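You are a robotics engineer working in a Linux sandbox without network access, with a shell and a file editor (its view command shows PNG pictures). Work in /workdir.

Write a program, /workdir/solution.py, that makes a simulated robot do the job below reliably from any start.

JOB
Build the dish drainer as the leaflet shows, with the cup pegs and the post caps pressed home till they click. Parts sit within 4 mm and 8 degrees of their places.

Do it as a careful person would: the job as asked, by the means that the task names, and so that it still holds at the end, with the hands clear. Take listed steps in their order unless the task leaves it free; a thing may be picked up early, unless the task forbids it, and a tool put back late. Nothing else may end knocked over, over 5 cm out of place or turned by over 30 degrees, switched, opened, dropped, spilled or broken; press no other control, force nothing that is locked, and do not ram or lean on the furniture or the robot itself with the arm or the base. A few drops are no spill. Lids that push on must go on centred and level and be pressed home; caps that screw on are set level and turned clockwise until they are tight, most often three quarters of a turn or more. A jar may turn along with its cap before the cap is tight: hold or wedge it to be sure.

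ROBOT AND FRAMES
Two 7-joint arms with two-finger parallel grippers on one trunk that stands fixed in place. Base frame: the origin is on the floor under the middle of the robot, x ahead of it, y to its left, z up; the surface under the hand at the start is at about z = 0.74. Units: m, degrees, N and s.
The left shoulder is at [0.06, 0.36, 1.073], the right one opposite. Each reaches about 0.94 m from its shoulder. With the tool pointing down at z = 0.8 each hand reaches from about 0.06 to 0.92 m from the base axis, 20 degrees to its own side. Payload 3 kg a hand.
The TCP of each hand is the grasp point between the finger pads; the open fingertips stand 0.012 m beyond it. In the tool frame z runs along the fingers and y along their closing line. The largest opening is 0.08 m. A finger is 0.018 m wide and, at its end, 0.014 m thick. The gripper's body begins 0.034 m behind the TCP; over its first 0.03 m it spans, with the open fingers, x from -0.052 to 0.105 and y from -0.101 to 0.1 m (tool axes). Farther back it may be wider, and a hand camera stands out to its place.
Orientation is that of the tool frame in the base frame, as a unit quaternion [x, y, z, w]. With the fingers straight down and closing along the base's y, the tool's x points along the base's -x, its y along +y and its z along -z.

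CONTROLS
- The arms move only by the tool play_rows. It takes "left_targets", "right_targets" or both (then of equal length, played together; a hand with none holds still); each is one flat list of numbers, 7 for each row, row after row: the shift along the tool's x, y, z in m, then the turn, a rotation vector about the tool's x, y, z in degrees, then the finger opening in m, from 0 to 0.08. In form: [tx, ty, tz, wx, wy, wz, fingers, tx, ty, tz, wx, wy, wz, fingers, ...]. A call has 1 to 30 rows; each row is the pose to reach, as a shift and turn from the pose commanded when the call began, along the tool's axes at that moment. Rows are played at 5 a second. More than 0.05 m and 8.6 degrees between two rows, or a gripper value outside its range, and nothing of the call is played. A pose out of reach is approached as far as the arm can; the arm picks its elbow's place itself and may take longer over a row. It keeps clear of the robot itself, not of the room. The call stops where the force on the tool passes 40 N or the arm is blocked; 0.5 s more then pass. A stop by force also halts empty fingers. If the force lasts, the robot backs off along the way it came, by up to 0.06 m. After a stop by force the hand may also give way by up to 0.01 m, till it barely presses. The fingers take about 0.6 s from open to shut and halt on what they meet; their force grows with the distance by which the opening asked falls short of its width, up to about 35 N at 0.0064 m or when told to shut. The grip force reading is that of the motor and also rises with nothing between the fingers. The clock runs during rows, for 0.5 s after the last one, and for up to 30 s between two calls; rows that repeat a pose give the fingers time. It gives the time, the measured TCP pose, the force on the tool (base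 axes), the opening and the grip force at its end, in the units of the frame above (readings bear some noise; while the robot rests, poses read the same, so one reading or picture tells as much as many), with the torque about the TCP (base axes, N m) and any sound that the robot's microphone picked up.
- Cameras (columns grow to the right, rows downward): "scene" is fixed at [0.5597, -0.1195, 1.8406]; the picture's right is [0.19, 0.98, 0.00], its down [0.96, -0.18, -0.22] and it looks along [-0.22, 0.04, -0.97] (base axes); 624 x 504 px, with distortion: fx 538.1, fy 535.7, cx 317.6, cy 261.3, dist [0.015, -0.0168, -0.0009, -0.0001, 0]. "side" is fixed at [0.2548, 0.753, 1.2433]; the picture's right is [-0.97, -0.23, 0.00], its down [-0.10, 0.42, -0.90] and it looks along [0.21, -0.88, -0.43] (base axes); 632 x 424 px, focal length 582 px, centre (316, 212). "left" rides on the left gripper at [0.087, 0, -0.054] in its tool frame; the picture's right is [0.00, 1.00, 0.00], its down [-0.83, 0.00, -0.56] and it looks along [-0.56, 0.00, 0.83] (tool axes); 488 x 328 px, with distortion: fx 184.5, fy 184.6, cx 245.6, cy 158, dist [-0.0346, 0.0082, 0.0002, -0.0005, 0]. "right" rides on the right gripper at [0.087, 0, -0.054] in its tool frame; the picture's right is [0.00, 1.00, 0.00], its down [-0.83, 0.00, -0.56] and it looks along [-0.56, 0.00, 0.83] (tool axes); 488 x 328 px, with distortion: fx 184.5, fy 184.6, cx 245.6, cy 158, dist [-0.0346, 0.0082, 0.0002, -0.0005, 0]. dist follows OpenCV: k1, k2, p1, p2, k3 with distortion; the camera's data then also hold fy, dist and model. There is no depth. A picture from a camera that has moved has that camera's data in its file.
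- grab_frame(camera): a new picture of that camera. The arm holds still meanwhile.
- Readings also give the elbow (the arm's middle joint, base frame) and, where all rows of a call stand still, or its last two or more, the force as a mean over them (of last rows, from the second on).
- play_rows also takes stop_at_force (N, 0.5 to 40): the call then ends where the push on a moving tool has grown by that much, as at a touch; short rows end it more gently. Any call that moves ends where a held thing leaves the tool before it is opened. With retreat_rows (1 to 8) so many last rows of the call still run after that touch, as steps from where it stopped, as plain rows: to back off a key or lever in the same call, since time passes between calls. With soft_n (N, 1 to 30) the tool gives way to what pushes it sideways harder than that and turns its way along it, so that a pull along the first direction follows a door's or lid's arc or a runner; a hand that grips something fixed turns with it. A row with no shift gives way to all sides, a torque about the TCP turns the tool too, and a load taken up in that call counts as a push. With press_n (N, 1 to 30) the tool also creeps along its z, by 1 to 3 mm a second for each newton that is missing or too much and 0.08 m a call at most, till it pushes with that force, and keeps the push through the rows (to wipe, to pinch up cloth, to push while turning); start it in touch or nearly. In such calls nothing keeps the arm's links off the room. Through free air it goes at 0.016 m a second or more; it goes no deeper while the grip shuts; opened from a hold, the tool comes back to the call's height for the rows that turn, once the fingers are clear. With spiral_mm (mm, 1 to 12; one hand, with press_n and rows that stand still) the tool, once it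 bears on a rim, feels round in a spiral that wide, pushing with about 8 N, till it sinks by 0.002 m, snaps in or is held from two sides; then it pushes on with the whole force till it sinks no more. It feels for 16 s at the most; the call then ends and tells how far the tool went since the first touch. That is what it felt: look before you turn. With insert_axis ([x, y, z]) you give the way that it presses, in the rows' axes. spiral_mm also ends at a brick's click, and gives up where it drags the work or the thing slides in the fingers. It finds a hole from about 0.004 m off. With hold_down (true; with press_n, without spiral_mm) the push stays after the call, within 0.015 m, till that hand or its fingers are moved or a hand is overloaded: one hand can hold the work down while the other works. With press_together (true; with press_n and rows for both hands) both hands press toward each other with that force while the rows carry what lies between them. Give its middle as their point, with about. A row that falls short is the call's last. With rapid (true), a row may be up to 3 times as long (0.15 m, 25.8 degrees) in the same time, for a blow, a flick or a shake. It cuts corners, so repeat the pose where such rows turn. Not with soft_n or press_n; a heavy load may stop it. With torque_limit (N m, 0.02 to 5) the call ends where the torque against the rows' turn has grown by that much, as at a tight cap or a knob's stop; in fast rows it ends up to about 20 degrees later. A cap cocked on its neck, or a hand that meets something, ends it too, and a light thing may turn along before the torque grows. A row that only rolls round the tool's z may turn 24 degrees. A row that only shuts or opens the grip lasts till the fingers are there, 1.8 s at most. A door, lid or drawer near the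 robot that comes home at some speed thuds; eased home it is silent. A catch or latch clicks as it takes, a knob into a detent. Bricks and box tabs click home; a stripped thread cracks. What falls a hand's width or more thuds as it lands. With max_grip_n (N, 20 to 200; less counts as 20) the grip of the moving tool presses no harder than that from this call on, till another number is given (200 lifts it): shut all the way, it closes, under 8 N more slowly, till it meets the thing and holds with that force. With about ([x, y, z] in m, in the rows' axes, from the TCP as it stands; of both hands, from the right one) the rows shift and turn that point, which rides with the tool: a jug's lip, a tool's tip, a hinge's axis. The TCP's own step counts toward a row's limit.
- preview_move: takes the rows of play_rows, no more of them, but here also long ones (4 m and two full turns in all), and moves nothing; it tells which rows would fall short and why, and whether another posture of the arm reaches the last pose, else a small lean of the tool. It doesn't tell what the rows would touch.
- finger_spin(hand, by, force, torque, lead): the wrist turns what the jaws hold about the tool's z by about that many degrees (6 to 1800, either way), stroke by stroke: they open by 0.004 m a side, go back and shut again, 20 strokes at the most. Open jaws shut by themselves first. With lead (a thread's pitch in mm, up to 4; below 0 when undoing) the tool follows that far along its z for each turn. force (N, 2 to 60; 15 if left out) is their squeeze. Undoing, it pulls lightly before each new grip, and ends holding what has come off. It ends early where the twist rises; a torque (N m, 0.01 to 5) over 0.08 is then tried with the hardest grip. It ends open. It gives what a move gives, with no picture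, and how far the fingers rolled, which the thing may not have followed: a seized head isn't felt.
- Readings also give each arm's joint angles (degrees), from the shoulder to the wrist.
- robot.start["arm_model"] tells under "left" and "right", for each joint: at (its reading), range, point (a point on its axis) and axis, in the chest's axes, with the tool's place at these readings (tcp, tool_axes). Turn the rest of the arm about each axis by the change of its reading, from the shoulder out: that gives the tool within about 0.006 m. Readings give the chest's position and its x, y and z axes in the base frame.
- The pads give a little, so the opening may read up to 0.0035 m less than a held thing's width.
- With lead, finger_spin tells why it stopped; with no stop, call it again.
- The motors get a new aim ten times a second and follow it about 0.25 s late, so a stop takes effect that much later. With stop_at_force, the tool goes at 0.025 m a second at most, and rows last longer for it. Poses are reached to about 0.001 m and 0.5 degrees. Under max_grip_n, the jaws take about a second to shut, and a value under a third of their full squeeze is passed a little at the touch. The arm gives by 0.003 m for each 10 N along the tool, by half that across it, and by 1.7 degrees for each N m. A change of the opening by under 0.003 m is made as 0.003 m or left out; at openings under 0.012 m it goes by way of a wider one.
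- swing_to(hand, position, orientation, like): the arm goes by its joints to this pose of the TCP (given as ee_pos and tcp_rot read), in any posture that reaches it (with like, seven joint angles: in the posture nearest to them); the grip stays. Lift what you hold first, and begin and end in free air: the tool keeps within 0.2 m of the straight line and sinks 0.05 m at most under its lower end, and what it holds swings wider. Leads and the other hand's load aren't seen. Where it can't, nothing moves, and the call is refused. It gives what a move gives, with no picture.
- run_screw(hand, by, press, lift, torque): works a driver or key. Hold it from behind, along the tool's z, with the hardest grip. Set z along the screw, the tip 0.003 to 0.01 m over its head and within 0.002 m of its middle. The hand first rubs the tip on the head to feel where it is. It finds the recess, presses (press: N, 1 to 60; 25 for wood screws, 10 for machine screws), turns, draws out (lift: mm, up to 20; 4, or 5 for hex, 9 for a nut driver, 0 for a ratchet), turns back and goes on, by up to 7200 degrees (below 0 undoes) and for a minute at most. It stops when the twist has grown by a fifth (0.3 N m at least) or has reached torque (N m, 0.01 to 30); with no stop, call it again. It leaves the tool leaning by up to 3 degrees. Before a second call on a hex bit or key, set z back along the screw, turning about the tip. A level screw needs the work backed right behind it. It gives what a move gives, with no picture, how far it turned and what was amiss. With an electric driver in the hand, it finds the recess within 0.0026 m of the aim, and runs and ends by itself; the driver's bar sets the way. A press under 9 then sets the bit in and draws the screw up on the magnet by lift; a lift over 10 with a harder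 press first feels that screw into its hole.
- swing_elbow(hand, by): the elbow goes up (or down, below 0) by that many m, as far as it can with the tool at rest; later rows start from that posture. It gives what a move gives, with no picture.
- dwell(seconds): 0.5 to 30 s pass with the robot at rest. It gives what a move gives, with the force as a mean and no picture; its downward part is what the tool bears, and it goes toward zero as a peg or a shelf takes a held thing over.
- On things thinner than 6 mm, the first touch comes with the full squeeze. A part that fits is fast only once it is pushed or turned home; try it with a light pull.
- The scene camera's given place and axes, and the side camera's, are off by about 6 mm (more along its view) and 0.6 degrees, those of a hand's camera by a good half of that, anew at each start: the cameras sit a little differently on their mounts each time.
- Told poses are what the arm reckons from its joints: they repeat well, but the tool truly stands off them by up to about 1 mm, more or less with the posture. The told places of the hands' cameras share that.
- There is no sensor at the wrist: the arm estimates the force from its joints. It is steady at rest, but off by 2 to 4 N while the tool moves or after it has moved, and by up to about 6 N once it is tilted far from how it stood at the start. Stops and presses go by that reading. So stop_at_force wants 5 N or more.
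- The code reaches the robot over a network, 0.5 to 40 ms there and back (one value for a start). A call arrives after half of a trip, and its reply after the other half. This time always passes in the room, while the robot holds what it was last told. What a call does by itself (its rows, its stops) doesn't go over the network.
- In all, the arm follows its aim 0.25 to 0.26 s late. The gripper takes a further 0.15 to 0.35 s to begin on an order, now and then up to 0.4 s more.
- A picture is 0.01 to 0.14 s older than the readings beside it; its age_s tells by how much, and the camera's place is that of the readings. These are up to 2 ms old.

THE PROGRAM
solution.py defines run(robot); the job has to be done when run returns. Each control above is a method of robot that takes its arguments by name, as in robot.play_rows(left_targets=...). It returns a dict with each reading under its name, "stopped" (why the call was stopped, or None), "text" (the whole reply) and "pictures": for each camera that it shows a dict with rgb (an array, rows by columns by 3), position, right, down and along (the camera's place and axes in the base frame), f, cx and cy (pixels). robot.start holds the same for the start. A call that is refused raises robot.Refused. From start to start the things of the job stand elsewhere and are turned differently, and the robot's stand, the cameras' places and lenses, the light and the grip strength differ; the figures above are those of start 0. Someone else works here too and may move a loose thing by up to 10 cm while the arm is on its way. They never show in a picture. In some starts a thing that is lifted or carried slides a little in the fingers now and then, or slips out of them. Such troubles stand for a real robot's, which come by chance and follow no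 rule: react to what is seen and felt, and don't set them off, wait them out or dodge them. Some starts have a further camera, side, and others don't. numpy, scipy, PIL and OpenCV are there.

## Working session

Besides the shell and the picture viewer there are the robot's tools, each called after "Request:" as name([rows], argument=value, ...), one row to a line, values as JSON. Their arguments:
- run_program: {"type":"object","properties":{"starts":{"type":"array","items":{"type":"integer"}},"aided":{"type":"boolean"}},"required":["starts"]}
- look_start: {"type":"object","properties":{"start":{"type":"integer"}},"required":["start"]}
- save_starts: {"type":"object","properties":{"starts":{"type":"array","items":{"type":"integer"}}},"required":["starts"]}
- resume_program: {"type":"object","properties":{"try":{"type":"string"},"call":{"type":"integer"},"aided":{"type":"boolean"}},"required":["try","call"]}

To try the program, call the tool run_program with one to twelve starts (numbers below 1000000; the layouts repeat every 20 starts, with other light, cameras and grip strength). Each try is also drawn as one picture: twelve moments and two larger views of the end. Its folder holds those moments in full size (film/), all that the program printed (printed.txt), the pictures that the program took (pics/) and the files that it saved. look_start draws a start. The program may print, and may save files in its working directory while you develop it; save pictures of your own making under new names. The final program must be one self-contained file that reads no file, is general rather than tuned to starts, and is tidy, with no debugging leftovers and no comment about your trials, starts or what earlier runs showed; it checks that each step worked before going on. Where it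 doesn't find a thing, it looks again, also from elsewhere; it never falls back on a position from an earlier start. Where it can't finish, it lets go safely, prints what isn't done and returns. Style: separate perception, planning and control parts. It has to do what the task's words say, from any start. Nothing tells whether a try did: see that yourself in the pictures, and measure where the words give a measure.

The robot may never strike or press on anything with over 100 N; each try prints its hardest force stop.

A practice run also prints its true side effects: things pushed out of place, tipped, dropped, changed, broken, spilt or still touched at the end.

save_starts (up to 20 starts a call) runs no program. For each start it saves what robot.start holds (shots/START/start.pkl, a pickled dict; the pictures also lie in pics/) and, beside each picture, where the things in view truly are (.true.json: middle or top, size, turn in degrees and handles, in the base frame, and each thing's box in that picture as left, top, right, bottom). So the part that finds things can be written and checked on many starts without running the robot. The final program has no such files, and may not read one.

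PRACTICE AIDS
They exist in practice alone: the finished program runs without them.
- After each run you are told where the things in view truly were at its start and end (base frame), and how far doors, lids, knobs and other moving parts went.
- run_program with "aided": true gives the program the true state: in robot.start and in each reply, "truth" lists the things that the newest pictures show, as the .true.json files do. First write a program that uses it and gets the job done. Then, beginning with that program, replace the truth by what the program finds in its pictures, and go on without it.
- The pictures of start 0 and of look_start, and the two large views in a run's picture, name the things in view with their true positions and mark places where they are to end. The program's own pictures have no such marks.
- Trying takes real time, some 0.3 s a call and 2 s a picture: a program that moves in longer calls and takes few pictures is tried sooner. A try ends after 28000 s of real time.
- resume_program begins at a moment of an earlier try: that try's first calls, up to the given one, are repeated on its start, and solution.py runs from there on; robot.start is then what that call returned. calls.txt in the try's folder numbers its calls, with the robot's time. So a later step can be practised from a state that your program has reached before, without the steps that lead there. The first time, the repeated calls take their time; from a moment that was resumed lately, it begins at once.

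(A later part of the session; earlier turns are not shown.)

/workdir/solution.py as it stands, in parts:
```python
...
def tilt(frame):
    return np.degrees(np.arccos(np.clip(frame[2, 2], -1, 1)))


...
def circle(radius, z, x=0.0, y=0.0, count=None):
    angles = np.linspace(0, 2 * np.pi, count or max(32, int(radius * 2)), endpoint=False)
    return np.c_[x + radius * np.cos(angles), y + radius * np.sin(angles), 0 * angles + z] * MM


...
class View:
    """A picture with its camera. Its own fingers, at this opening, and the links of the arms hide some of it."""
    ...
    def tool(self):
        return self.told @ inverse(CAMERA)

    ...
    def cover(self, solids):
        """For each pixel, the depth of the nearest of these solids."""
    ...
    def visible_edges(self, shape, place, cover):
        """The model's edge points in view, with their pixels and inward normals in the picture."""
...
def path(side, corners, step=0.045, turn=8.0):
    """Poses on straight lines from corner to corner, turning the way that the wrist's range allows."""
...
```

```bash
cd /workdir && sed -n 1805,1968p solution.py && sed -n 2167,2554p solution.py
```

```text
class Arm:
    """One arm. Its poses are those that its camera's data give, which are the most exact."""

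    def __init__(self, robot, side):
        self.robot, self.side = robot, side
        self.model, self.chest = robot.start["arm_model"][side], pose(*robot.start["chest position"])
        self.mount, self.bias, self.clicks = np.eye(4), np.zeros(3), 0
        self.load = self.origin = None
        self.read(robot.start)
        self.aim, self.opening = self.tool, min(self.width, 0.08)

    def read(self, reply):
        self.tool = np.eye(4)
        self.tool[:3, :3] = Rotation.from_quat(reply[f"{self.side}_tcp_rot"]).as_matrix()
        self.tool[:3, 3] = reply[f"{self.side}_ee_pos"] + self.bias
        self.width = reply[f"{self.side}_gripper_width"]
        self.elbow = np.array(reply[f"{self.side}_elbow"])
        self.joints = np.array(reply[f"{self.side}_joint angles"])
        self.twisted = abs(self.joints[UPPER_ROLL]) > 70 or abs(self.joints[LOWER_ROLL]) > 110
        self.flipped = abs(self.joints[LOWER_ROLL]) > 110 and self.joints[WRIST_BEND] < 0
        self.stopped = reply.get("stopped")
        heard = [line for line in reply.get("text", "").splitlines() if line.startswith("heard")]
        self.clicks += any("snap" in line or "click" in line for line in heard)

    def check_load(self):
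        if self.load and (self.width < 0.003 or "left the tool" in (self.stopped or "")):
            shape, self.load, self.origin = self.load.shape, None, None
            raise Missed(shape, self.tool[:3, 3])

    def links(self):
        """Solids that enclose the arm as it stands."""
        joints = [shoulder(self.side), self.elbow, wrist(self.side, self.tool), self.tool[:3, 3]]
        cube = lattice(*[(-0.07, 0.07)] * 3)
        return [np.r_[start + cube, end + cube] for start, end in zip(joints, joints[1:])]

    def look(self):
        reply = self.robot.grab_frame(camera=self.side)
        view = View(reply["pictures"][self.side], self.mount, self.width)
        self.bias = self.bias + view.tool[:3, 3] - self.tool[:3, 3]
        self.aim = self.tool = view.tool
        return view

    def rows(self, poses):
        rows = [np.r_[difference(self.aim, goal), self.opening] for goal in poses]
        return {f"{self.side}_targets": np.concatenate(rows).tolist()}

    def order(self, control, goal, **arguments):
        """Call one of the robot's controls, which is to end at the goal; False if the call was stopped."""
        try:
            self.read(control(**arguments))
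        except self.robot.Refused as refusal:
            raise Refusal(f"a move was refused: {refusal}") from refusal
        self.aim = self.tool if self.stopped else goal
        self.check_load()
        return not self.stopped

    def play(self, poses, **options):
        return self.order(self.robot.play_rows, poses[-1], **self.rows(poses), **options)

    def swing_free(self, postures):
        """Go by the joints to the first of these postures that there is a way to."""
        for (x, y, z), joints in postures:
            goal = aimed(x, y * SIDES[self.side], z)
            with contextlib.suppress(Refusal):
                self.order(self.robot.swing_to, goal, hand=self.side, position=goal[:3, 3].tolist(),
                           orientation=Rotation.from_matrix(goal[:3, :3]).as_quat().tolist(), like=joints)
                return

    def raise_elbow(self):
        """Bring the elbow back up, if it has drifted round to one side."""
        reach = unit((wrist(self.side, self.tool) - shoulder(self.side)) * (1, 1, 0))
        if abs(np.cross(reach, self.elbow - shoulder(self.side))[2]) > 0.1:
            self.order(self.robot.swing_elbow, self.aim, hand=self.side, by=0.2)

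    def turn_joints(self, angles, rise=0.0):
        """Move the tool the way that it goes as the named joints turn to these angles; False if it was stopped."""
        goal = [angles.get(joint, angle) for joint, angle in enumerate(self.joints)]
        motions = [shifted(self.chest, z=z) @ arm_motion(self.model, joints)
                   for joints, z in zip(np.linspace(self.joints, goal, 30), np.linspace(0, rise, 30))]
        poses = [motion @ inverse(motions[0]) @ self.aim for motion in motions[1:]]
        self.play(poses + poses[-1:])
        self.aim = self.tool
        return not self.stopped

    def unwind(self):
        """Straighten a twisted arm: rise off the joints' ends, bend the wrist the right way, and roll it back."""
        low, high = np.transpose(self.model["range"])
        eased = np.clip(self.joints, low + 20, high - 20)
        eased[WRIST_BEND] = max(eased[WRIST_BEND], 0)
        free = self.turn_joints(dict(enumerate(eased)), max(1.02 - self.tool[2, 3], 0))
        if free and abs(self.joints[LOWER_ROLL]) > 70:
            if self.joints[WRIST_BEND] > 30 or self.turn_joints({WRIST_BEND: 35}):
                both = self.joints[LOWER_ROLL] + self.joints[HAND_ROLL]
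                self.turn_joints({LOWER_ROLL: 0, HAND_ROLL: np.clip(both, low[HAND_ROLL] + 20, high[HAND_ROLL] - 20)})
        if self.twisted:
            self.swing_free(STRETCHED)

    def move(self, *goals, step=0.045, **options):
        """Go through the goals in free air; False if the arm was stopped or fell short."""
        poses = path(self.side, [self.aim, *goals], step) + [goals[-1]]
        for first in range(0, len(poses), 30):
            if not self.play(poses[first:first + 30], **options):
                return False
            error = difference(self.aim, self.tool)
            if np.linalg.norm(error[:3]) > 0.006 or np.linalg.norm(error[3:]) > 2:
                self.aim = self.tool
                return False
        return True

    def creep(self, goal):
        """Go slowly to the goal, among things; False if the hand touched one."""
        return self.move(goal, step=0.008, stop_at_force=8)

    def close_in(self, goal, tolerance):
        """Bring the open fingers round a part; False, and back out, if they touch more than this short of it."""
        start = self.aim
        if self.move(goal, step=0.0045, stop_at_force=7):
            return True
        there = np.linalg.norm((self.tool - goal)[:3, 3]) < tolerance
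        self.move(shifted(self.tool, *0.0007 * unit((start - goal)[:3, 3])) if there else start, step=0.005)
        return there

    def lift(self, height, step=0.045):
        self.move(shifted(self.aim, z=height), step=step)

    def push(self, z, force):
        """Go slowly down to this height, or until the tool bears with this force."""
        poses = path(self.side, [self.aim, at_height(self.aim, z)], 0.0025)
        for first in range(0, len(poses), 25):
            if not self.play(poses[first:first + 25], stop_at_force=force):
                break
        if not self.stopped:
            self.play([at_height(self.aim, self.tool[2, 3])] * 2)

    def feel_round(self):
        """Search in a spiral, pressing straight down, for the hole that the held part has missed."""
        self.play([self.aim] * 10, press_n=10, insert_axis=(-self.aim[2, :3]).tolist(), spiral_mm=4)
        self.aim = self.tool

    def grip(self, width, tolerance=0.003):
        """Shut the fingers; False, with the fingers open again, if what they meet is not this wide."""
        opening, self.opening = self.opening, 0.0
        self.play([self.aim] * 3)
        holds = abs(self.width + 0.001 - width) < tolerance
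        if not holds:
            self.release(opening)
        return holds

    def release(self, opening):
        self.opening, self.load, self.origin = min(opening, 0.08), None, None
        self.play([self.aim] * 3)


# ---------------------------------------------------------------------------
# The job
# ---------------------------------------------------------------------------

MOST_STEPS = 90
MOST_HOPELESS = 2

# Where a hand's camera looks at the base from: ahead of its middle, toward the arm's side, up, and the yaw.
CALIBRATION_VIEWS = ((-0.045, -0.07, 0.23, 55), (-0.06, 0.03, 0.17, 0), (-0.07, -0.03, 0.23, 0), (0, 0.09, 0.23, -90))


    def measure(self, arm, plan, giver):
        """Look at the part from two heights, and end just over it; gives its pose as the hand faces it."""
        part, shape = plan.part, plan.part.shape
        racked = shape in IN_RACK
        model, solids = shape.sunk(0.015) if racked else part.model, self.world.solids(part)
        spread, variants = freed(shape) + (0, 0, 0, 2, 0.3, 0) * np.array(racked), leanings(shape)
        place = upright(part.pose) @ pose(yaw=plan.take.turn)
        if giver:
            pads = inverse(place) @ giver.tool
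            spread = freed(shape) + (0, 0, 0.002, 3, 3, 0)
            variants = [pads @ pose(pitch=swing) @ inverse(pads) for swing in spaced(-12, 12, 2)]
        top = place[2, 3] + shape.height
        over = at_height(place @ plan.grip, max(top + 0.15, TABLE + 0.21))
        views = []
        if shape is RAIL or giver:
            aside = place[:3, 1] if shape is RAIL else over[:3, 1]
            self.travel(arm, within_reach(arm.side, shifted(over, *(0.11 * aside))))
            views.append(arm.look())
        if not self.travel(arm, over):
            self.bar(arm, place @ plan.grip)
        views.insert(0, arm.look())
        first = fit(views, model, place, spread, solids, 0.025 if shape is RAIL else 0.012, variants)
        if first.support < 0.5:
            self.lose(part)
        if not arm.creep(at_height(gripping(first.pose, plan.grip), top + 0.035)):
            self.bar(arm, place @ plan.grip)
        low = arm.look()
        second = fit([low], model, first.pose, None, solids, 0.003)
        both = fit([low] + views, model, first.pose, spread, solids)
        if min(second.support, both.support) < 0.45:
            self.lose(part)
        part.pose = both.pose @ pose(yaw=-plan.take.turn)
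        return both.pose

    def bar(self, arm, tool):
        self.barred.append((arm.side, tool))
        raise Trouble("the hand did not get to its place")

    def lose(self, part):
        if part not in self.world.loose:
            raise Trouble(f"a {part.shape.name} could not be handed over")
        self.world.loose.remove(part)
        raise Missed(part.shape, part.middle)

    def take(self, arm, plan, giver=None):
        """Grip a standing part and draw it clear of its place, or of the giver's fingers."""
        part, shape = plan.part, plan.part.shape
        arm.opening = plan.take.opening
        place = self.measure(arm, plan, giver)
        goal = gripping(place, plan.grip)
        arm.move(at_height(goal, arm.aim[2, 3]))
        if not arm.close_in(goal, 0.004):
            self.bar(arm, goal)
        if not arm.grip(HANDLING[shape].width):
            self.lose(part)
        if giver:
            giver.release(giver.width + 0.016)
            giver.move(giver.aim @ pose(z=-0.06), step=0.01)
        else:
            self.world.loose.remove(part)
        view = arm.look()
        arm.load = Thing(shape, settled(inverse(view.tool) @ place, plan.grip))
        arm.origin = arm.aim if shape in IN_RACK and not giver else None
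        arm.lift(0.03, step=0.015)

    def refit(self, part, views):
        found = fit_fallen(views, part.model, part.pose, self.world.screens(part))
        if found.support < 0.4 and found.count > 40:
            self.lose(part)
        part.pose = found.pose
        part.rest_on_table()

    def pick_up(self, arm, grasp):
        """Grip a part that lies anyhow, and lift it clear; should that fail, another grasp is tried next."""
        part, views = grasp.part, []

        def ready(rise=0.0, aside=0.0):
            return shifted(part.pose @ grasp.grip @ pose(0, aside, -0.03), z=rise)

        arm.opening = grasp.opening
        self.barred.append((arm.side, part.pose @ grasp.grip))
        for aside in (0.04, -0.04):
            self.hover(arm, ready(0.1, aside))
            views.append(arm.look())
        self.refit(part, views)
        if not (self.hover(arm, ready(0.1)) and arm.creep(ready())):
            raise Trouble("the hand did not get to its place")
        self.refit(part, [arm.look()] + views)
        goal = part.pose @ grasp.grip
        arm.move(ready(), step=0.005)
        if not (arm.close_in(goal, 0.0025) and arm.grip(grasp.width, 0.007 if part.shape is CAP else 0.003)):
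            arm.move(ready(), step=0.005)
            self.lose(part)
        self.world.loose.remove(part)
        arm.load = Thing(part.shape, inverse(arm.tool) @ skewing(arm.tool, grasp.skew) @ part.pose)
        if not arm.move(shifted(arm.aim, z=0.05), step=0.005, stop_at_force=12):
            arm.move(goal, step=0.005, stop_at_force=7)
            arm.release(grasp.opening)
            raise Missed(part.shape, part.middle)

    def check_hold(self, arm, view):
        """The held part's pose in the tool frame, as it is now."""
        shape, held = arm.load.shape, arm.load.pose
        handling = HANDLING[shape]
        if shape is POST and arm.width < handling.width - 0.005:
            found = fit_held(view, shape, held, 0.015, 0.044)
        elif handling.swing or handling.slide:
            found = fit_held(view, shape, held, -0.003, handling.slide)
        else:
            return held
        return found.pose if found.support > 0.45 else held

    # -- putting

    def line_up(self, arm, plan, index):
        """Bring the held part to just over its place; gives the tool's pose that would seat it."""
        shape, world = plan.part.shape, self.world
        entry, held, views = HANDLING[shape].entry, arm.load.pose, []

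        def goal(rise):
            return shifted(world.slot(shape, index) @ pose(yaw=plan.put.turn) @ inverse(held), z=rise)

        if not self.hover(arm, goal(entry + 0.04)):
            self.bar(arm, goal(0))
        for radius in (0.008, 0):
            views.insert(0, arm.look())
            held = self.check_hold(arm, views[0])
            if shape is not RAIL and not self.track_base(views, radius, Thing(shape, arm.tool @ held).solids):
                self.refind_base(arm)
                return None
            arm.creep(goal(entry + 0.02) if radius else at_height(goal(0), arm.aim[2, 3]))
        return goal(0)

    def seat(self, arm, plan, index, feel):
        """Try once to bring the held part home."""
        shape = plan.part.shape
        handling, clicks = HANDLING[shape], arm.clicks
        seated = self.line_up(arm, plan, index)
        if seated is None:
            return False
        home = seated[2, 3]
        arm.push(home - 0.012, 10 if handling.margin else 20)
        if feel and arm.tool[2, 3] > home + handling.entry / 2:
            arm.feel_round()
            arm.push(home - 0.012, 10 if handling.margin else 20)
        if handling.margin is None:
            if arm.clicks == clicks and arm.tool[2, 3] < home + handling.entry / 2:
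                if apart(arm.tool, seated) < 0.003:
                    arm.push(home - 0.02, 33)
                if arm.clicks == clicks and arm.tool[2, 3] < home + 0.001:
                    arm.origin = None
                    raise Trouble(f"a {shape.name} has turned in the fingers")
            return arm.clicks > clicks
        view = arm.look()
        error = difference(self.world.slot(shape, index) @ pose(yaw=plan.put.turn),
                           view.tool @ self.check_hold(arm, view))
        return error[2] < handling.margin and np.linalg.norm(error[:2]) < 0.005

    def put(self, arm, plan, index):
        shape = plan.part.shape
        for attempt in range(4):
            if self.seat(arm, plan, index, attempt > 0):
                arm.release(plan.put.opening)
                arm.lift(shape.height - HANDLING[shape].height + 0.04)
                self.inspect(arm, shape, index)
                self.barred.clear()
                return
            arm.lift(0.04, step=0.01)
        raise Trouble(f"a {shape.name} does not go home")

    def inspect(self, arm, shape, index):
        """Measure how the fitted part sits, against the base in the same pictures."""
        world = self.world
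        views = [arm.look()]
        arm.lift(0.09)
        views.append(arm.look())
        if shape is not RAIL:
            self.track_base(views, 0)
        slot = world.slot(shape, index)
        found = world.seated(views, Thing(shape, slot))
        if HANDLING[shape].margin and not (found.support > 0.45 and sits_at(shape, found.pose, slot)):
            raise Missed(shape, slot[:3, 3])
        world.fitted(shape, index, found.pose)

    def audit(self):
        """After a mishap at the drainer, see that the parts which merely stand in it are still in their places."""
        views = self.look_round(self.world.base[:3, 3], 0.3, 0.1)
        self.stirred = False
        if not self.track_base(views[:3], 0.015):
            return
        scene = self.world.loosened()
        for part in scene.loose:
            if part.seat in self.world.built:
                found = scene.seated(best_views(views, pose(*part.middle), 3), part)
                if found.support < 0.45 and found.count > 100:
                    del self.world.built[part.seat]
                    self.missed.append((part.shape, part.middle))

    def set_down(self, arm, goal, opening, into_holes):
        """Lower the load till it rests, let go and rise clear of it."""
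        height, rest = arm.load.shape.height, goal[2, 3]
        there = self.hover(arm, shifted(goal, z=0.05)) and arm.creep(shifted(goal, z=0.03))
        if there:
            arm.push(rest - 0.002, 6)
            if into_holes and arm.tool[2, 3] > rest + 0.006:
                arm.feel_round()
                arm.push(rest - 0.002, 6)
        if not there or arm.tool[2, 3] > rest + (0.006 if into_holes else 0.03):
            arm.origin = None
            self.bar(arm, goal)
        arm.release(opening)
        arm.lift(height + 0.03, step=0.015)

    def lay_down(self, arm):
        """Let go of the load in its rack or else at a free place, where it is to be looked for again."""
        load, goal = arm.load, arm.origin
        if goal is None:
            goal = plan_laying_down(self.world, arm.side, load, arm.width, self.barred)
        if goal is None:
            raise Trouble(f"there is no room to lay a {load.shape.name} down")
        self.set_down(arm, goal, arm.width + 0.016, goal is arm.origin)
        self.missed.append((load.shape, carry(goal, load.middle)))

    # -- the steps

    def set_aside(self, plan, place):
        arm, part = self.take_over(plan.side), plan.part
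        if part.seat in self.world.built:
            del self.world.built[part.seat]
            self.world.loose.append(part)
        self.take(arm, plan)
        goal = place @ pose(yaw=plan.put.turn) @ inverse(arm.load.pose)
        self.set_down(arm, goal, plan.put.opening, part.shape in IN_RACK)
        self.world.loose.append(Thing(part.shape, place))

    def check_base(self, arm):
        x, y = self.world.base[:2, 3]
        if not self.track_base([self.view_from(arm, x - 0.05, y + dy, 0.27) for dy in (-0.06, 0.06)], 0.008):
            self.refind_base(arm)

    def install(self, plan, index):
        arm = self.take_over(plan.side)
        if plan.part.shape is RAIL:
            self.check_base(arm)
        self.take(arm, plan)
        self.put(arm, plan, index)

    def hand_over(self, giver, index):
        """Hold the load upright for the other hand, which takes it from above and fits it."""
        world, shape, taker = self.world, giver.load.shape, self.arms[OTHER[giver.side]]
        goal = offer(giver.side, inverse(giver.load.pose))
        self.hover(giver, aimed(0.38, 0.08 * SIDES[giver.side], goal[2, 3], tool_angles(giver.side, goal)[0]))
        giver.raise_elbow()
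        if not self.hover(giver, goal):
            raise Trouble(f"a {shape.name} could not be handed over")
        world.hands = [Thing(hand_shape(giver.width, 0.008), giver.tool)]
        part = Thing(shape, giver.tool @ giver.load.pose)
        plan = plan_move(world, [part], world.slot(shape, index), self.barred, [taker.side])
        if plan is None:
            raise Trouble(f"a {shape.name} could not be handed over")
        if shape is RAIL:
            self.check_base(taker)
        self.take(taker, plan, giver)
        world.hands = []
        taker.lift(0.05)
        self.park(giver)
        self.put(taker, plan, index)

    def nudge(self, part, stroke):
        """Shift a part with the shut fingertips; it is then looked for again."""
        arm, start = self.take_over(stroke.side), stroke.start
        arm.opening = 0.0
        self.barred.append((arm.side, start))
        if self.hover(arm, shifted(start, z=0.08)) and arm.creep(shifted(start, z=0.02)):
            arm.push(start[2, 3] - 0.005 * stroke.on_top, 6)
            if arm.tool[2, 3] < start[2, 3] + 0.004:
                down = shifted(arm.aim, z=-0.0025 * stroke.on_top)
                arm.move(down, shifted(down, *stroke.shift), step=0.005, stop_at_force=20 if stroke.on_top else 10)
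            arm.lift(0.04, step=0.01)
        self.world.loose.remove(part)
        raise Missed(part.shape, part.middle + stroke.shift / 2)

    def retrieve(self, part, index):
        """Get at a part that lies badly, and fit it if its place is given; or clear the way for that.

        Built parts are taken out of the way only if nothing else helps.
        """
        world = self.world
        target = None if index is None else world.slot(part.shape, index)
        choices = grasps(part, takers_for(world, part, target, self.barred))
        grasp, move = plan_unblocking(world, part, choices, self.barred)
        lies_flat = part.fallen or part.shape in (RAIL, CAP)
        if grasp is None and lies_flat and (stroke := plan_nudge(world, part, choices, self.barred)):
            self.nudge(part, stroke)
        if grasp is None:
            grasp, move = plan_unblocking(world.loosened(), part, choices, self.barred)
        if grasp is None and self.barred:
            self.barred.clear()
            return
        if grasp is None:
            part.hopeless = True
            if sum(other.hopeless for other in world.loose) > MOST_HOPELESS:
                raise Stuck(f"a {part.shape.name} lies where the hands cannot get at it")
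            raise Missed(part.shape, part.middle)
        part.trapped = True
        if move:
            self.set_aside(*move)
            return
        arm = self.take_over(grasp.side)
        self.stirred |= world.on_base(pose(*part.middle), 0.03)
        self.pick_up(arm, grasp)
        if grasp.handed:
            self.hand_over(arm, index)
        else:
            self.lay_down(arm)

    def step(self, shape):
        """Do the next thing toward fitting a part of this shape."""
        world = self.world
        index = world.open_slots(shape)[0]
        margin = 0.03 if shape is CAP else 0.0
        parts = [part for part in world.parts(shape) if world.on_base(part.pose, margin)] or world.parts(shape)
        target = world.slot(shape, index)
        if self.missed:
            self.hunt(*self.missed.pop())
        elif strays := world.strays(shape):
            self.retrieve(strays[0], index if strays[0].shape is shape else None)
        elif not parts:
            self.hunt(shape, world.base[:3, 3])
        elif move := plan_clearing(world):
            self.set_aside(*move)
        elif plan := plan_move(world, parts, target, self.barred):
            self.install(plan, index)
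        elif move := plan_relay(world, parts[0], target):
            self.set_aside(*move)
        else:
            self.retrieve(parts[0], index)

    def withdraw(self):
        """Bring both hands clear, and empty; a hand without a load goes first."""
        for arm in sorted(self.arms.values(), key=lambda arm: (arm.load is not None, tilt(arm.aim @ DOWN))):
            for attempt in range(5):
                try:
                    if attempt and arm.twisted:
                        arm.unwind()
                    if arm.load:
                        self.lay_down(arm)
                    self.park(arm)
                    break
                except Trouble as trouble:
                    self.record(trouble)
            if self.world:
                self.world.hands = []

    def record(self, trouble):
        if isinstance(trouble, Missed):
            self.missed.append((trouble.shape, trouble.point))
            self.stirred |= self.world.on_base(pose(*trouble.point), 0.03)

    def undone(self):
        """How many parts of each shape are still to be fitted, in the leaflet's order."""
        counts = {shape: len(self.world.open_slots(shape) if self.world else ON_BASE[shape]) for shape in ORDER}
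        return {shape: count for shape, count in counts.items() if count}

    def build(self):
        self.survey()
        for _ in range(MOST_STEPS):
            try:
                if self.stirred and not self.missed:
                    self.audit()
                if not self.undone():
                    return
                self.step(next(iter(self.undone())))
            except Trouble as trouble:
                self.record(trouble)
                self.withdraw()
        raise Stuck("too many steps went wrong")


def run(robot):
    job = Job(robot)
    try:
        job.build()
    except (Trouble, Stuck) as reason:
        print(f"Gave up: {reason}.")
        for shape, count in job.undone().items():
            print(f"Not fitted: {count} x {shape.name}.")
    job.withdraw()
```

```bash
cd /workdir && ls; ls -d */059* 2>/dev/null; ls tries 2>/dev/null | tail -15
```

```text
dev
pics
runs
shots
solution.py
start0
truth.py
runs/059_start120
runs/059_start121
runs/059_start92
runs/059_start93
runs/059_start94
runs/059_start95
runs/059_start96
runs/059_start97
runs/059_start98
runs/059_start99
```

```bash
cd /workdir && sed -n 318,356p solution.py; sed -n 1254,1280p solution.py; cat runs/059_start120/printed.txt | tail -30; ls runs/059_start120; ls runs/059_start120/pics | sed -n 135,160p; sed -n 1,5p runs/059_start120/calls.txt; cat dev/p7_debug.py; ls dev
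```

```text
def stocked_rack(*kinds):
    """A rack with its parts in it, to be recognised as a whole."""
    layers = []
    for kind in kinds:
        for place, layer in itertools.product(IN_RACK[kind], kind.layers):
            if isinstance(layer, Wire):
                layers.append(layer._replace(line=carry(place, layer.line[4::2])))
            elif isinstance(layer, Contour) and layer.highest > 18:
                layers.append(layer._replace(solid=carry(place, layer.solid), lowest=max(layer.lowest, 18), step=4))
    return Shape("stocked rack", RACK.solids, layers + RACK.layers, RACK.mark, 360)


BASE, RACK, LEAFLET = base_shape(), rack_shape(), leaflet_shape()
HOOP, PEG, POT, POST, RAIL, CAP = (hoop_shape(), peg_shape(), pot_shape(), post_shape(),
                                   rail_shape(), cap_shape())

# Where the parts stand in their racks, and where the leaflet wants them on the base.
RACK_ROW = (-69, -23, 23, 69)
IN_RACK = {HOOP: places([0], RACK_ROW, 4), PEG: places([-35], RACK_ROW, 4),
           POST: places([35], RACK_ROW, 4)}
ON_BASE = {HOOP: places([0], (140, 106, 72, 38), 10), PEG: places((38, -38), (-62, -4), 10.7),
           POT: places((34, -34), [-126], 10), POST: places((82, -82), (-165, 165), 11),
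           RAIL: places((82, -82), [0], 115), CAP: places((82, -82), (-165, 165), 129)}

# How a part is held and fitted.
#   height, width, yaw: the TCP's height over its foot, its width there, and the tool's yaw on it
#   swing, slide: how far the hand's camera can follow it, should it swing or slide down between the pads
#   entry: how deep it goes into or over its seat
#   margin: how high the hand may end with the part yet seated; None where only a click tells
Handling = namedtuple("Handling", "height width yaw swing slide entry margin")
HANDLING = {HOOP: Handling(0.084, 0.013, 0, 15, 0, 0.018, 0.013),
            PEG: Handling(0.079, 0.013, 0, 0, 0, 0.015, None),
            POT: Handling(0.083, 0.054, 0, 0, 0.024, 0.011, 0.005),
            POST: Handling(0.101, 0.016, 0, 0, 0, 0.019, 0.014),
            RAIL: Handling(0.0145, 0.019, 90, 6, 0.01, 0.026, 0.005),
            CAP: Handling(0.0145, 0.023, 0, 0, 0, 0.012, None)}


def restyled(shape, *layers):
def leans(shape):
    """The hand's leans on a part; leaning farther on a hoop, its camera would look along the legs."""
    return [lean for lean in LEANS if shape is not HOOP or lean <= 10]


def grip_on(shape, lean):
    """The tool's pose on a part; a leaning hand grips higher, to keep its fingertips off the ground."""
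    handling = HANDLING[shape]
    height = handling.height + 0.009 * abs(np.sin(np.radians(lean)))
    return pose(z=height, yaw=handling.yaw, pitch=lean) @ DOWN


def gripping(place, grip):
    """The tool's pose for this grip on a part that may lean a little: the hand does not lean with it."""
    tool = upright(place) @ grip
    tool[:3, 3] = carry(place, grip[:3, 3])
    return tool


def settled(held, grip):
    """A part's pose in the tool frame once the pads have centred it and squared it up."""
    off = difference(np.eye(4), inverse(held @ grip))
    return inverse(grip @ pose(off[0], 0, off[2], pitch=off[4]))


def gap(boxes, tool, tops):
    """The least room between these boxes of the hand and the points, on its way straight down."""
Gave up: no further plate hoop was found that the hands can get at.
Not fitted: 1 x plate hoop.
Not fitted: 4 x cup peg.
Not fitted: 2 x cutlery pot.
Not fitted: 4 x corner post.
Not fitted: 2 x side rail.
Not fitted: 4 x post cap.
calls.txt
film
film.png
pics
printed.txt
solution.py
191_left.json
191_left.png
193_left.json
193_left.png
195_left.json
195_left.png
197_left.json
197_left.png
199_left.json
199_left.png
203_right.json
203_right.png
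205_right.json
205_right.png
207_right.json
207_right.png
209_right.json
209_right.png
211_right.json
211_right.png
215_left.json
215_left.png
217_left.json
217_left.png
219_left.json
219_left.png
1 1.0 s play_rows
2 2.4 s play_rows
3 5.5 s play_rows
4 9.0 s play_rows
5 9.0 s grab_frame


import pickle, time  # DEBUG
_LAST = {}  # DEBUG
_CFG = dict()  # DEBUG
_N = [0]  # DEBUG
def _fmt(a):  # DEBUG
    if isinstance(a, Fit): return '%s|%.2f,%d' % (_fmt(a.pose), a.support, a.count)  # DEBUG
    if isinstance(a, Stand): return '[%.1f t%d o%.0f]' % (a.cost, a.turn, a.opening * 1e3)  # DEBUG
    if isinstance(a, np.ndarray) and a.shape == (4, 4): return '(%.4f %.4f %.4f %.1f)' % (*a[:3, 3], heading(a))  # DEBUG
    if isinstance(a, np.ndarray): return '[' + ' '.join('%.3g' % round(x, 4 if np.abs(a).max() < .1 else 2) for x in a.ravel()) + ']'  # DEBUG
    if isinstance(a, list): return '[' + ' '.join(map(_fmt, a)) + ']'  # DEBUG
    return str(a)  # DEBUG
def note(*a):  # DEBUG
    line = '%03d ' % _N[0] + ' '.join(map(_fmt, a))  # DEBUG
    if globals().get('_OFFLINE'): print(line)  # DEBUG
    else: open('log.txt', 'a').write(line + '\n')  # DEBUG
def keep(reply, cam, arm):  # DEBUG
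    _N[0] += 1; picture = reply['pictures'][cam]  # DEBUG
    p = {k: v for k, v in picture.items() if k != 'rgb'}; p['png'] = cv2.imencode('.png', picture['rgb'])[1]  # DEBUG
    p['truth'] = reply.get('truth'); _LAST['truth'] = _LAST.get('truth', [])[-4:] + [p['truth'] or []]; p['time'] = _LAST.get('time')  # DEBUG
    if arm: p.update(w=arm.width, mount=arm.mount, side=arm.side)  # DEBUG
    pickle.dump(p, open('v%03d.pkl' % _N[0], 'wb'))  # DEBUG
def dump(name, w):  # DEBUG
    pickle.dump(dict(base=w.base, racks=[r.pose for r in w.racks], loose=[(p.shape.name, p.pose) for p in w.loose], built=[(s.name, i) for (s, i), p in w.built.items() if p[2, 3] > 0], holes={s.name: h for s, h in w.holes.items()}, table=w.table, bench=w.bench, clutter=w.clutter, leaflet=w.leaflet), open(name + '.pkl', 'wb'))  # DEBUG
def debug_hold(view, shape, held, tag):  # DEBUG
    pickle.dump((shape.name, held, tag), open('h%03d.pkl' % _N[0], 'wb'))  # DEBUG
_RNG = []  # DEBUG
def debug_arm_drop(arm, part, giver):  # DEBUG
    shape = part.shape; _LAST['part'] = part  # DEBUG
    if not _RNG: _RNG.append(np.random.default_rng(int(abs(arm.robot.start['pictures'].get('scene', {'position': [0]})['position'][0]) * 1e4) + _CFG.get('seed', 0)))  # DEBUG
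    arm.fuse = None  # DEBUG
    if not giver and _RNG[0].random() < _CFG.get(shape.name.split()[1], 0) and _LAST.get('n', 0) < _CFG.get('most', 99) and _N[0] > 25: arm.fuse = _RNG[0].uniform(0.06, _CFG.get('far', 0.6))  # DEBUG
def debug_drop(arm, poses, options):  # DEBUG
    if not arm.load or getattr(arm, 'fuse', None) is None: return  # DEBUG
    last = arm.aim  # DEBUG
    for k, p in enumerate(poses):  # DEBUG
        arm.fuse -= np.linalg.norm(p[:3, 3] - last[:3, 3]); last = p  # DEBUG
        if arm.fuse < 0 or (options and k == 4):  # DEBUG
            rows = np.array(list(arm.rows(poses[:k + 3]).values())[0]).reshape(-1, 7); rows[k:, 6] = arm.width + 0.012  # DEBUG
            arm.read(arm.robot.play_rows(**{arm.side + '_targets': rows.ravel().tolist()}))  # DEBUG
            shape, arm.aim, arm.load, arm.fuse, arm.origin = arm.load.shape, arm.tool, None, None, None; _LAST['n'] = _LAST.get('n', 0) + 1  # DEBUG
            note('INJECT', p); raise Missed(shape, arm.tool[:3, 3])  # DEBUG
def debug_truth(part):  # DEBUG
    ts = [t for ts in _LAST.get('truth', []) for t in ts if t['name'] == part.shape.name]  # DEBUG
    t = min(ts, key=lambda t: np.linalg.norm(part.middle - t['centre']), default=None)  # DEBUG
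    return t and 'true %s %s' % (_fmt((part.middle - t['centre']) * 1e3), t.get('tilt'))  # DEBUG
ba0.py
brief.py
build.py
cal.pkl
e.sh
e1.py
e2.py
e3.py
e4.py
ends.py
ev.py
exp.py
explib.py
f0.pkl
f1.pkl
f10.pkl
f11.pkl
f14.pkl
f15.pkl
f16.pkl
f17.pkl
f18.pkl
f19.pkl
f4.pkl
f5.pkl
f6.pkl
f7.pkl
f8.pkl
f9.pkl
final_a.py
final_b.py
final_c.py
h_040_start201.pkl
h_040_start202.pkl
lib.py
lint.py
log.txt
mont.py
o1.txt
o2.txt
old
old10
old11
old12
old13
old14
old2
old3
old4
old5
old6
old7
old8
old9
ov0.py
p0_head.py
p1_models.py
p2_perception.py
p3_world.py
p4_plan.py
p5_control.py
p6_job.py
p7_debug.py
s0.pkl
s1.pkl
s10.pkl
s11.pkl
s12.pkl
s13.pkl
s14.pkl
s15.pkl
s16.pkl
s17.pkl
s18.pkl
s19.pkl
s2.pkl
s20.pkl
s21.pkl
s22.pkl
s23.pkl
s24.pkl
s25.pkl
s26.pkl
s27.pkl
s28.pkl
s29.pkl
s3.pkl
s30.pkl
s4.pkl
s5.pkl
s6.pkl
s7.pkl
s8.pkl
s9.pkl
slips.py
sub.py
sv.py
t1.py
t10.py
t11.py
t12.py
t13.py
t14.py
t15.py
t16.py
t16b.py
t17.py
t18.py
t19.py
t2.py
t20.py
t21.py
t22.py
t23.py
t24.py
t25.py
t26.py
t27.py
t28.py
t29.py
t3.py
t30.py
t31.py
t32.py
t33.py
t34.py
t35.py
t36.py
t37.py
t38.py
t39.py
t4.py
t40.py
t41.py
t42.py
t43.py
t44.py
t45.py
t46.py
t47.py
t48.py
t49.py
t5.py
t50.py
t51.py
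t6.py
t7.py
t8.py
t9.py
vis0.py
w0.pkl
w1.pkl
w2.pkl
w3.pkl
w4.pkl
w5.pkl
w6.pkl
w7.pkl
w8.pkl
w9.pkl
x0.npy
x1.py
x2.py
x3.py
x4.py
x5.py
x6.py
x7.py
x8.py
xp.py
```

```bash
cd /workdir && sed -n 466,562p solution.py; sed -n 125,215p runs/059_start120/calls.txt | tr '\n' ';'; ls runs/059_start120/pics | grep png | tr '\n' ' ' | cut -c1-1500; cat runs/059_start120/pics/143_*.json; cat dev/slips.py
```

```text
class View:
    """A picture with its camera. Its own fingers, at this opening, and the links of the arms hide some of it."""

    def __init__(self, picture, mount=np.eye(4), opening=None, links=()):
        axes = np.column_stack([picture["right"], picture["down"], picture["along"]])
        self.told = np.eye(4)
        self.told[:3, :3] = Rotation.from_matrix(axes).as_matrix()
        self.told[:3, 3] = picture["position"]
        self.rgb = picture["rgb"].astype(np.float32)
        self.light = (self.rgb / 255) ** GAMMA
        self.size = np.array(self.rgb.shape[1::-1])
        self.focal = np.array([picture["f"], picture.get("fy", picture["f"])])
        self.centre = np.array([picture["cx"], picture["cy"]])
        self.distortion = picture.get("dist", np.zeros(5))
        self.opening, self.links = opening, links
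        self.remount(mount)

    def remount(self, mount):
        self.frame = self.told @ mount
        self.eye = self.frame[:3, 3]
        self.free = np.zeros(self.rgb.shape[:2], np.uint8)
        self.free[4:-4, 4:-4] = 1
        for link in self.links:
            self.paint(self.free, link, 0)
        if self.opening is not None:
            palm = np.array([[-0.02, -0.1, -0.04], [0.019, 0.1, -0.034]])
            for box in [*finger_boxes(self.opening), palm]:
                self.paint(self.free, carry(self.tool, list(itertools.product(*box.T))), 0)

    def align(self, seen, place):
        """Move the camera so that a thing, which it saw at one pose, shows at the other."""
        self.remount(inverse(self.told) @ place @ inverse(seen) @ self.frame)

    @property
    def tool(self):
        return self.told @ inverse(CAMERA)

    def project(self, points, frame=None):
        frame = self.frame if frame is None else frame
        local = (points - frame[:3, 3]) @ frame[:3, :3]
        flat = np.clip(local[..., :2] / np.maximum(local[..., 2:], 1e-4), -3, 3)
        x, y = flat[..., 0], flat[..., 1]
        k1, k2, p1, p2, k3 = self.distortion
        r2 = np.minimum(x * x + y * y, 4)
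        gain = 1 + r2 * (k1 + r2 * (k2 + r2 * k3))
        bent = np.stack([x * gain + 2 * p1 * x * y + p2 * (r2 + 2 * x * x),
                         y * gain + p1 * (r2 + 2 * y * y) + 2 * p2 * x * y], -1)
        return bent * self.focal + self.centre

    def depth(self, points):
        return (points - self.eye) @ self.frame[:3, 2]

    def merit(self, points):
        """How well it shows the ground at these points: pixels to a mm, less for a slanting look."""
        rays = self.eye - points
        distance = np.linalg.norm(rays, axis=-1)
        return self.focal[0] * MM / distance * (rays[..., 2] / distance) ** 3

    def paint(self, image, solid, value):
        """Fill the outline of a convex solid, with a small margin."""
        solid = solid[self.depth(solid) > 0.005]
        if len(solid):
            hull = cv2.convexHull(np.round(self.project(solid)).astype(np.int32))
            cv2.fillConvexPoly(image, hull, value)
            cv2.polylines(image, [hull], True, value, 3)

    def cover(self, solids):
        """For each pixel, the depth of the nearest of these solids."""
        nearest = np.where(self.free, np.inf, -np.inf).astype(np.float32)
        for solid in solids:
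            layer = np.full(nearest.shape, np.inf, np.float32)
            self.paint(layer, solid, float(self.depth(solid).min()))
            np.minimum(nearest, layer, out=nearest)
        return nearest

    def sees(self, points, cover):
        pixels = np.clip(np.round(self.project(points)), 0, self.size - 1).astype(int)
        depth = self.depth(points)
        return (depth > 0.02) & (cover[pixels[:, 1], pixels[:, 0]] > depth - 0.01)

    def sample(self, pixels, image=None):
        image = self.rgb if image is None else image
        return cv2.remap(image, pixels.astype(np.float32), None, cv2.INTER_CUBIC)

    def visible_edges(self, shape, place, cover):
        """The model's edge points in view, with their pixels and inward normals in the picture."""
        edges = shape.edges(carry(inverse(place), self.eye))
        edges = chosen(edges, self.sees(carry(place, edges.points), cover))
        pixels = self.project(carry(place, edges.points))
        along = self.project(carry(place, edges.points + edges.along * 1e-4)) - pixels
        inward = self.project(carry(place, edges.points + edges.inward * 1e-4)) - pixels
        normals = unit(along[:, ::-1] * [1, -1])
        return edges, pixels, normals * np.where((normals * inward).sum(1, keepdims=True) < 0, -1, 1)


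125 247.6 s grab_frame;126 249.9 s play_rows;127 251.3 s play_rows;128 251.3 s grab_frame;129 253.4 s play_rows;130 253.4 s grab_frame;131 254.7 s play_rows;132 257.7 s play_rows;133 274.8 s play_rows;134 276.5 s play_rows;135 276.5 s grab_frame;136 278.8 s play_rows;137 280.3 s play_rows;138 280.3 s grab_frame;139 282.7 s play_rows;140 282.7 s grab_frame;141 284.2 s play_rows;142 288.0 s play_rows;143 288.0 s grab_frame;144 290.0 s play_rows;145 291.1 s play_rows;146 291.1 s grab_frame;147 292.2 s play_rows;148 292.2 s grab_frame;149 296.7 s play_rows;150 301.3 s play_rows;151 301.3 s grab_frame;152 303.3 s play_rows;153 303.3 s grab_frame;154 305.2 s play_rows;155 305.2 s grab_frame;156 307.6 s play_rows;157 307.6 s grab_frame;158 309.5 s play_rows;159 309.5 s grab_frame;160 343.2 s play_rows;161 347.4 s play_rows;162 347.4 s grab_frame;163 349.4 s play_rows;164 349.4 s grab_frame;165 351.3 s play_rows;166 351.3 s grab_frame;167 353.6 s play_rows;168 353.6 s grab_frame;169 355.6 s play_rows;170 355.6 s grab_frame;171 390.1 s play_rows;172 393.9 s play_rows;173 393.9 s grab_frame;174 395.8 s play_rows;175 395.9 s grab_frame;176 397.8 s play_rows;177 397.8 s grab_frame;178 400.1 s play_rows;179 400.1 s grab_frame;180 402.1 s play_rows;181 402.1 s grab_frame;182 430.6 s play_rows;183 433.4 s play_rows;184 433.4 s grab_frame;185 435.3 s play_rows;186 435.3 s grab_frame;187 437.1 s play_rows;188 437.1 s grab_frame;189 439.4 s play_rows;190 439.4 s grab_frame;191 441.3 s play_rows;192 441.3 s grab_frame;193 464.5 s play_rows;194 466.5 s play_rows;195 466.5 s grab_frame;196 468.2 s play_rows;197 468.2 s grab_frame;198 470.1 s play_rows;199 470.2 s grab_frame;200 472.9 s play_rows;201 472.9 s grab_frame;202 475.0 s play_rows;203 475.0 s grab_frame;204 504.3 s play_rows;205 504.4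 s grab_frame;206 506.1 s play_rows;207 506.1 s grab_frame;208 507.8 s play_rows;209 507.8 s grab_frame;210 509.7 s play_rows;211 509.8 s grab_frame;212 511.5 s play_rows;213 511.5 s grab_frame;214 532.5 s play_rows;215 532.5 s grab_frame;000_left.png 000_right.png 000_scene.png 000_side.png 006_scene.png 009_left.png 011_left.png 014_left.png 016_left.png 019_left.png 022_left.png 024_left.png 028_right.png 031_right.png 033_right.png 035_right.png 038_right.png 041_right.png 043_right.png 047_left.png 050_left.png 052_left.png 054_left.png 056_left.png 060_right.png 063_right.png 067_right.png 071_right.png 073_right.png 077_right.png 080_right.png 082_right.png 085_right.png 087_right.png 092_right.png 095_right.png 098_right.png 101_right.png 104_right.png 107_right.png 109_right.png 112_right.png 116_right.png 120_right.png 122_right.png 125_right.png 129_right.png 131_right.png 133_right.png 136_right.png 140_right.png 143_right.png 146_right.png 149_right.png 152_right.png 154_right.png 161_right.png 164_right.png 166_right.png 169_right.png 173_right.png 175_right.png 178_right.png 180_right.png 182_right.png 185_right.png 187_right.png 191_left.png 193_left.png 195_left.png 197_left.png 199_left.png 203_right.png 205_right.png 207_right.png 209_right.png 211_right.png 215_left.png 217_left.png 219_left.png 221_left.png 223_left.png 227_right.png 229_right.png 231_right.png 233_right.png 235_right.png 238_right.png 240_right.png 242_right.png 244_right.png 246_right.png 249_right.png 251_right.png 253_right.png 255_right.png 257_right.png 261_left.png 263_left.png 265_left.png 267_left.png 269_left.png 273_right.png 275_right.png 277_right.png 279_right.png 281_right.png 285_left.png 287_left.png 289_l
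{"position": [0.4218, -0.0647, 0.9603], "right": [0.0186, 0.9998, 0.0009], "down": [0.9137, -0.0173, 0.406], "along": [0.4059, -0.0067, -0.9139], "f": 184.5, "cx": 245.6, "cy": 158.0, "fy": 184.6, "dist": [-0.0346, 0.0082, 0.0002, -0.0005, 0], "model": "radial", "age_s": 0.021}import glob,re,sys,pickle,numpy as np,collections
tot=collections.Counter(); n=0
for d in sorted(glob.glob('/workdir/runs/0[1-9]*')):
    try: L=open(d+'/log.txt').read().splitlines()
    except: continue
    if not any('INSTALL post cap 3' in l or 'SLIP' in l for l in L): continue
    try: base=pickle.load(open(d+'/world.pkl','rb'))['base']
    except: continue
    inv=np.linalg.inv(base); n+=1
    loc=lambda p:np.round((inv@np.r_[p,1])[:3]*1e3).astype(int)
    for i,l in enumerate(L):
        if ' SLIP ' in l:
            name=l.split()[3]; p=[float(x) for x in l.split('(')[1].split()[:3]]; tot[name]+=1
            f=next((m for m in L[i:] if ' FOUND ' in m and name in m),None)
            q=f and [float(x) for x in f.split('[')[1].split(']')[0].split()]
            hop=any('HOPELESS' in m and name in m for m in L[i:])
            if len(sys.argv)<2 or name in sys.argv: print(d[14:],name,loc(p),'->',f and loc(q),f and f.split(']')[1].split()[0],'HOPELESS' if hop else '')
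print(n,tot)
```

```bash
cd /workdir && cat > dev/t52.py <<'EOF'
import sys, json, numpy as np, cv2, time
sys.path.insert(0,'/workdir')
import importlib.util
spec=importlib.util.spec_from_file_location('S', sys.argv[1] if len(sys.argv)>1 else '/workdir/solution.py'); S=importlib.util.module_from_spec(spec); spec.loader.exec_module(S)
def load(d,n,w=0.012):
    import glob
    f=glob.glob(f'{d}/pics/{n:03d}_*.json')[0]; p=json.load(open(f)); p['rgb']=cv2.imread(f[:-4]+'png')[...,::-1]
    return S.View(p,np.eye(4),w)
def draw(v,shape,place,col,im,k=3):
    e,px,_=v.visible_edges(shape,place,v.cover([]))
    for x,y in px: cv2.circle(im,(int((x+.5)*k),int((y+.5)*k)),1,col,-1)
if __name__=='__main__':
    d='/workdir/runs/059_start120'; ims=[]
    for n in (116,120,140,143,146,154):
        v=load(d,n); im=cv2.resize(v.rgb.astype(np.uint8)[...,::-1],None,fx=3,fy=3,interpolation=cv2.INTER_CUBIC)
        lean=S.tilt(v.tool@S.DOWN); print(n,lean,v.tool[:3,3].round(4))
        for l in (-10,10):
            pass
        ims.append(im[300:900,480:1000])
    cv2.imwrite('/workdir/pics/a.png',np.vstack([np.hstack(ims[:3]),np.hstack(ims[3:])]))
EOF
python3 dev/t52.py; grep -n "^LEANS" solution.py
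```

```text
116 0.355837152701112 [ 0.5154 -0.4428  0.8286]
120 0.22150200185418734 [ 0.4981 -0.0313  0.8905]
140 10.288365943165353 [ 0.5163 -0.4878  0.8294]
143 10.277718608081258 [ 0.4974 -0.066   0.8919]
146 10.273735234135213 [ 0.4983 -0.066   0.8727]
154 10.261182004855977 [ 0.498  -0.0654  0.8731]
1160:LEANS = (0, 10, -10, 20, -20, 30, -30)
```

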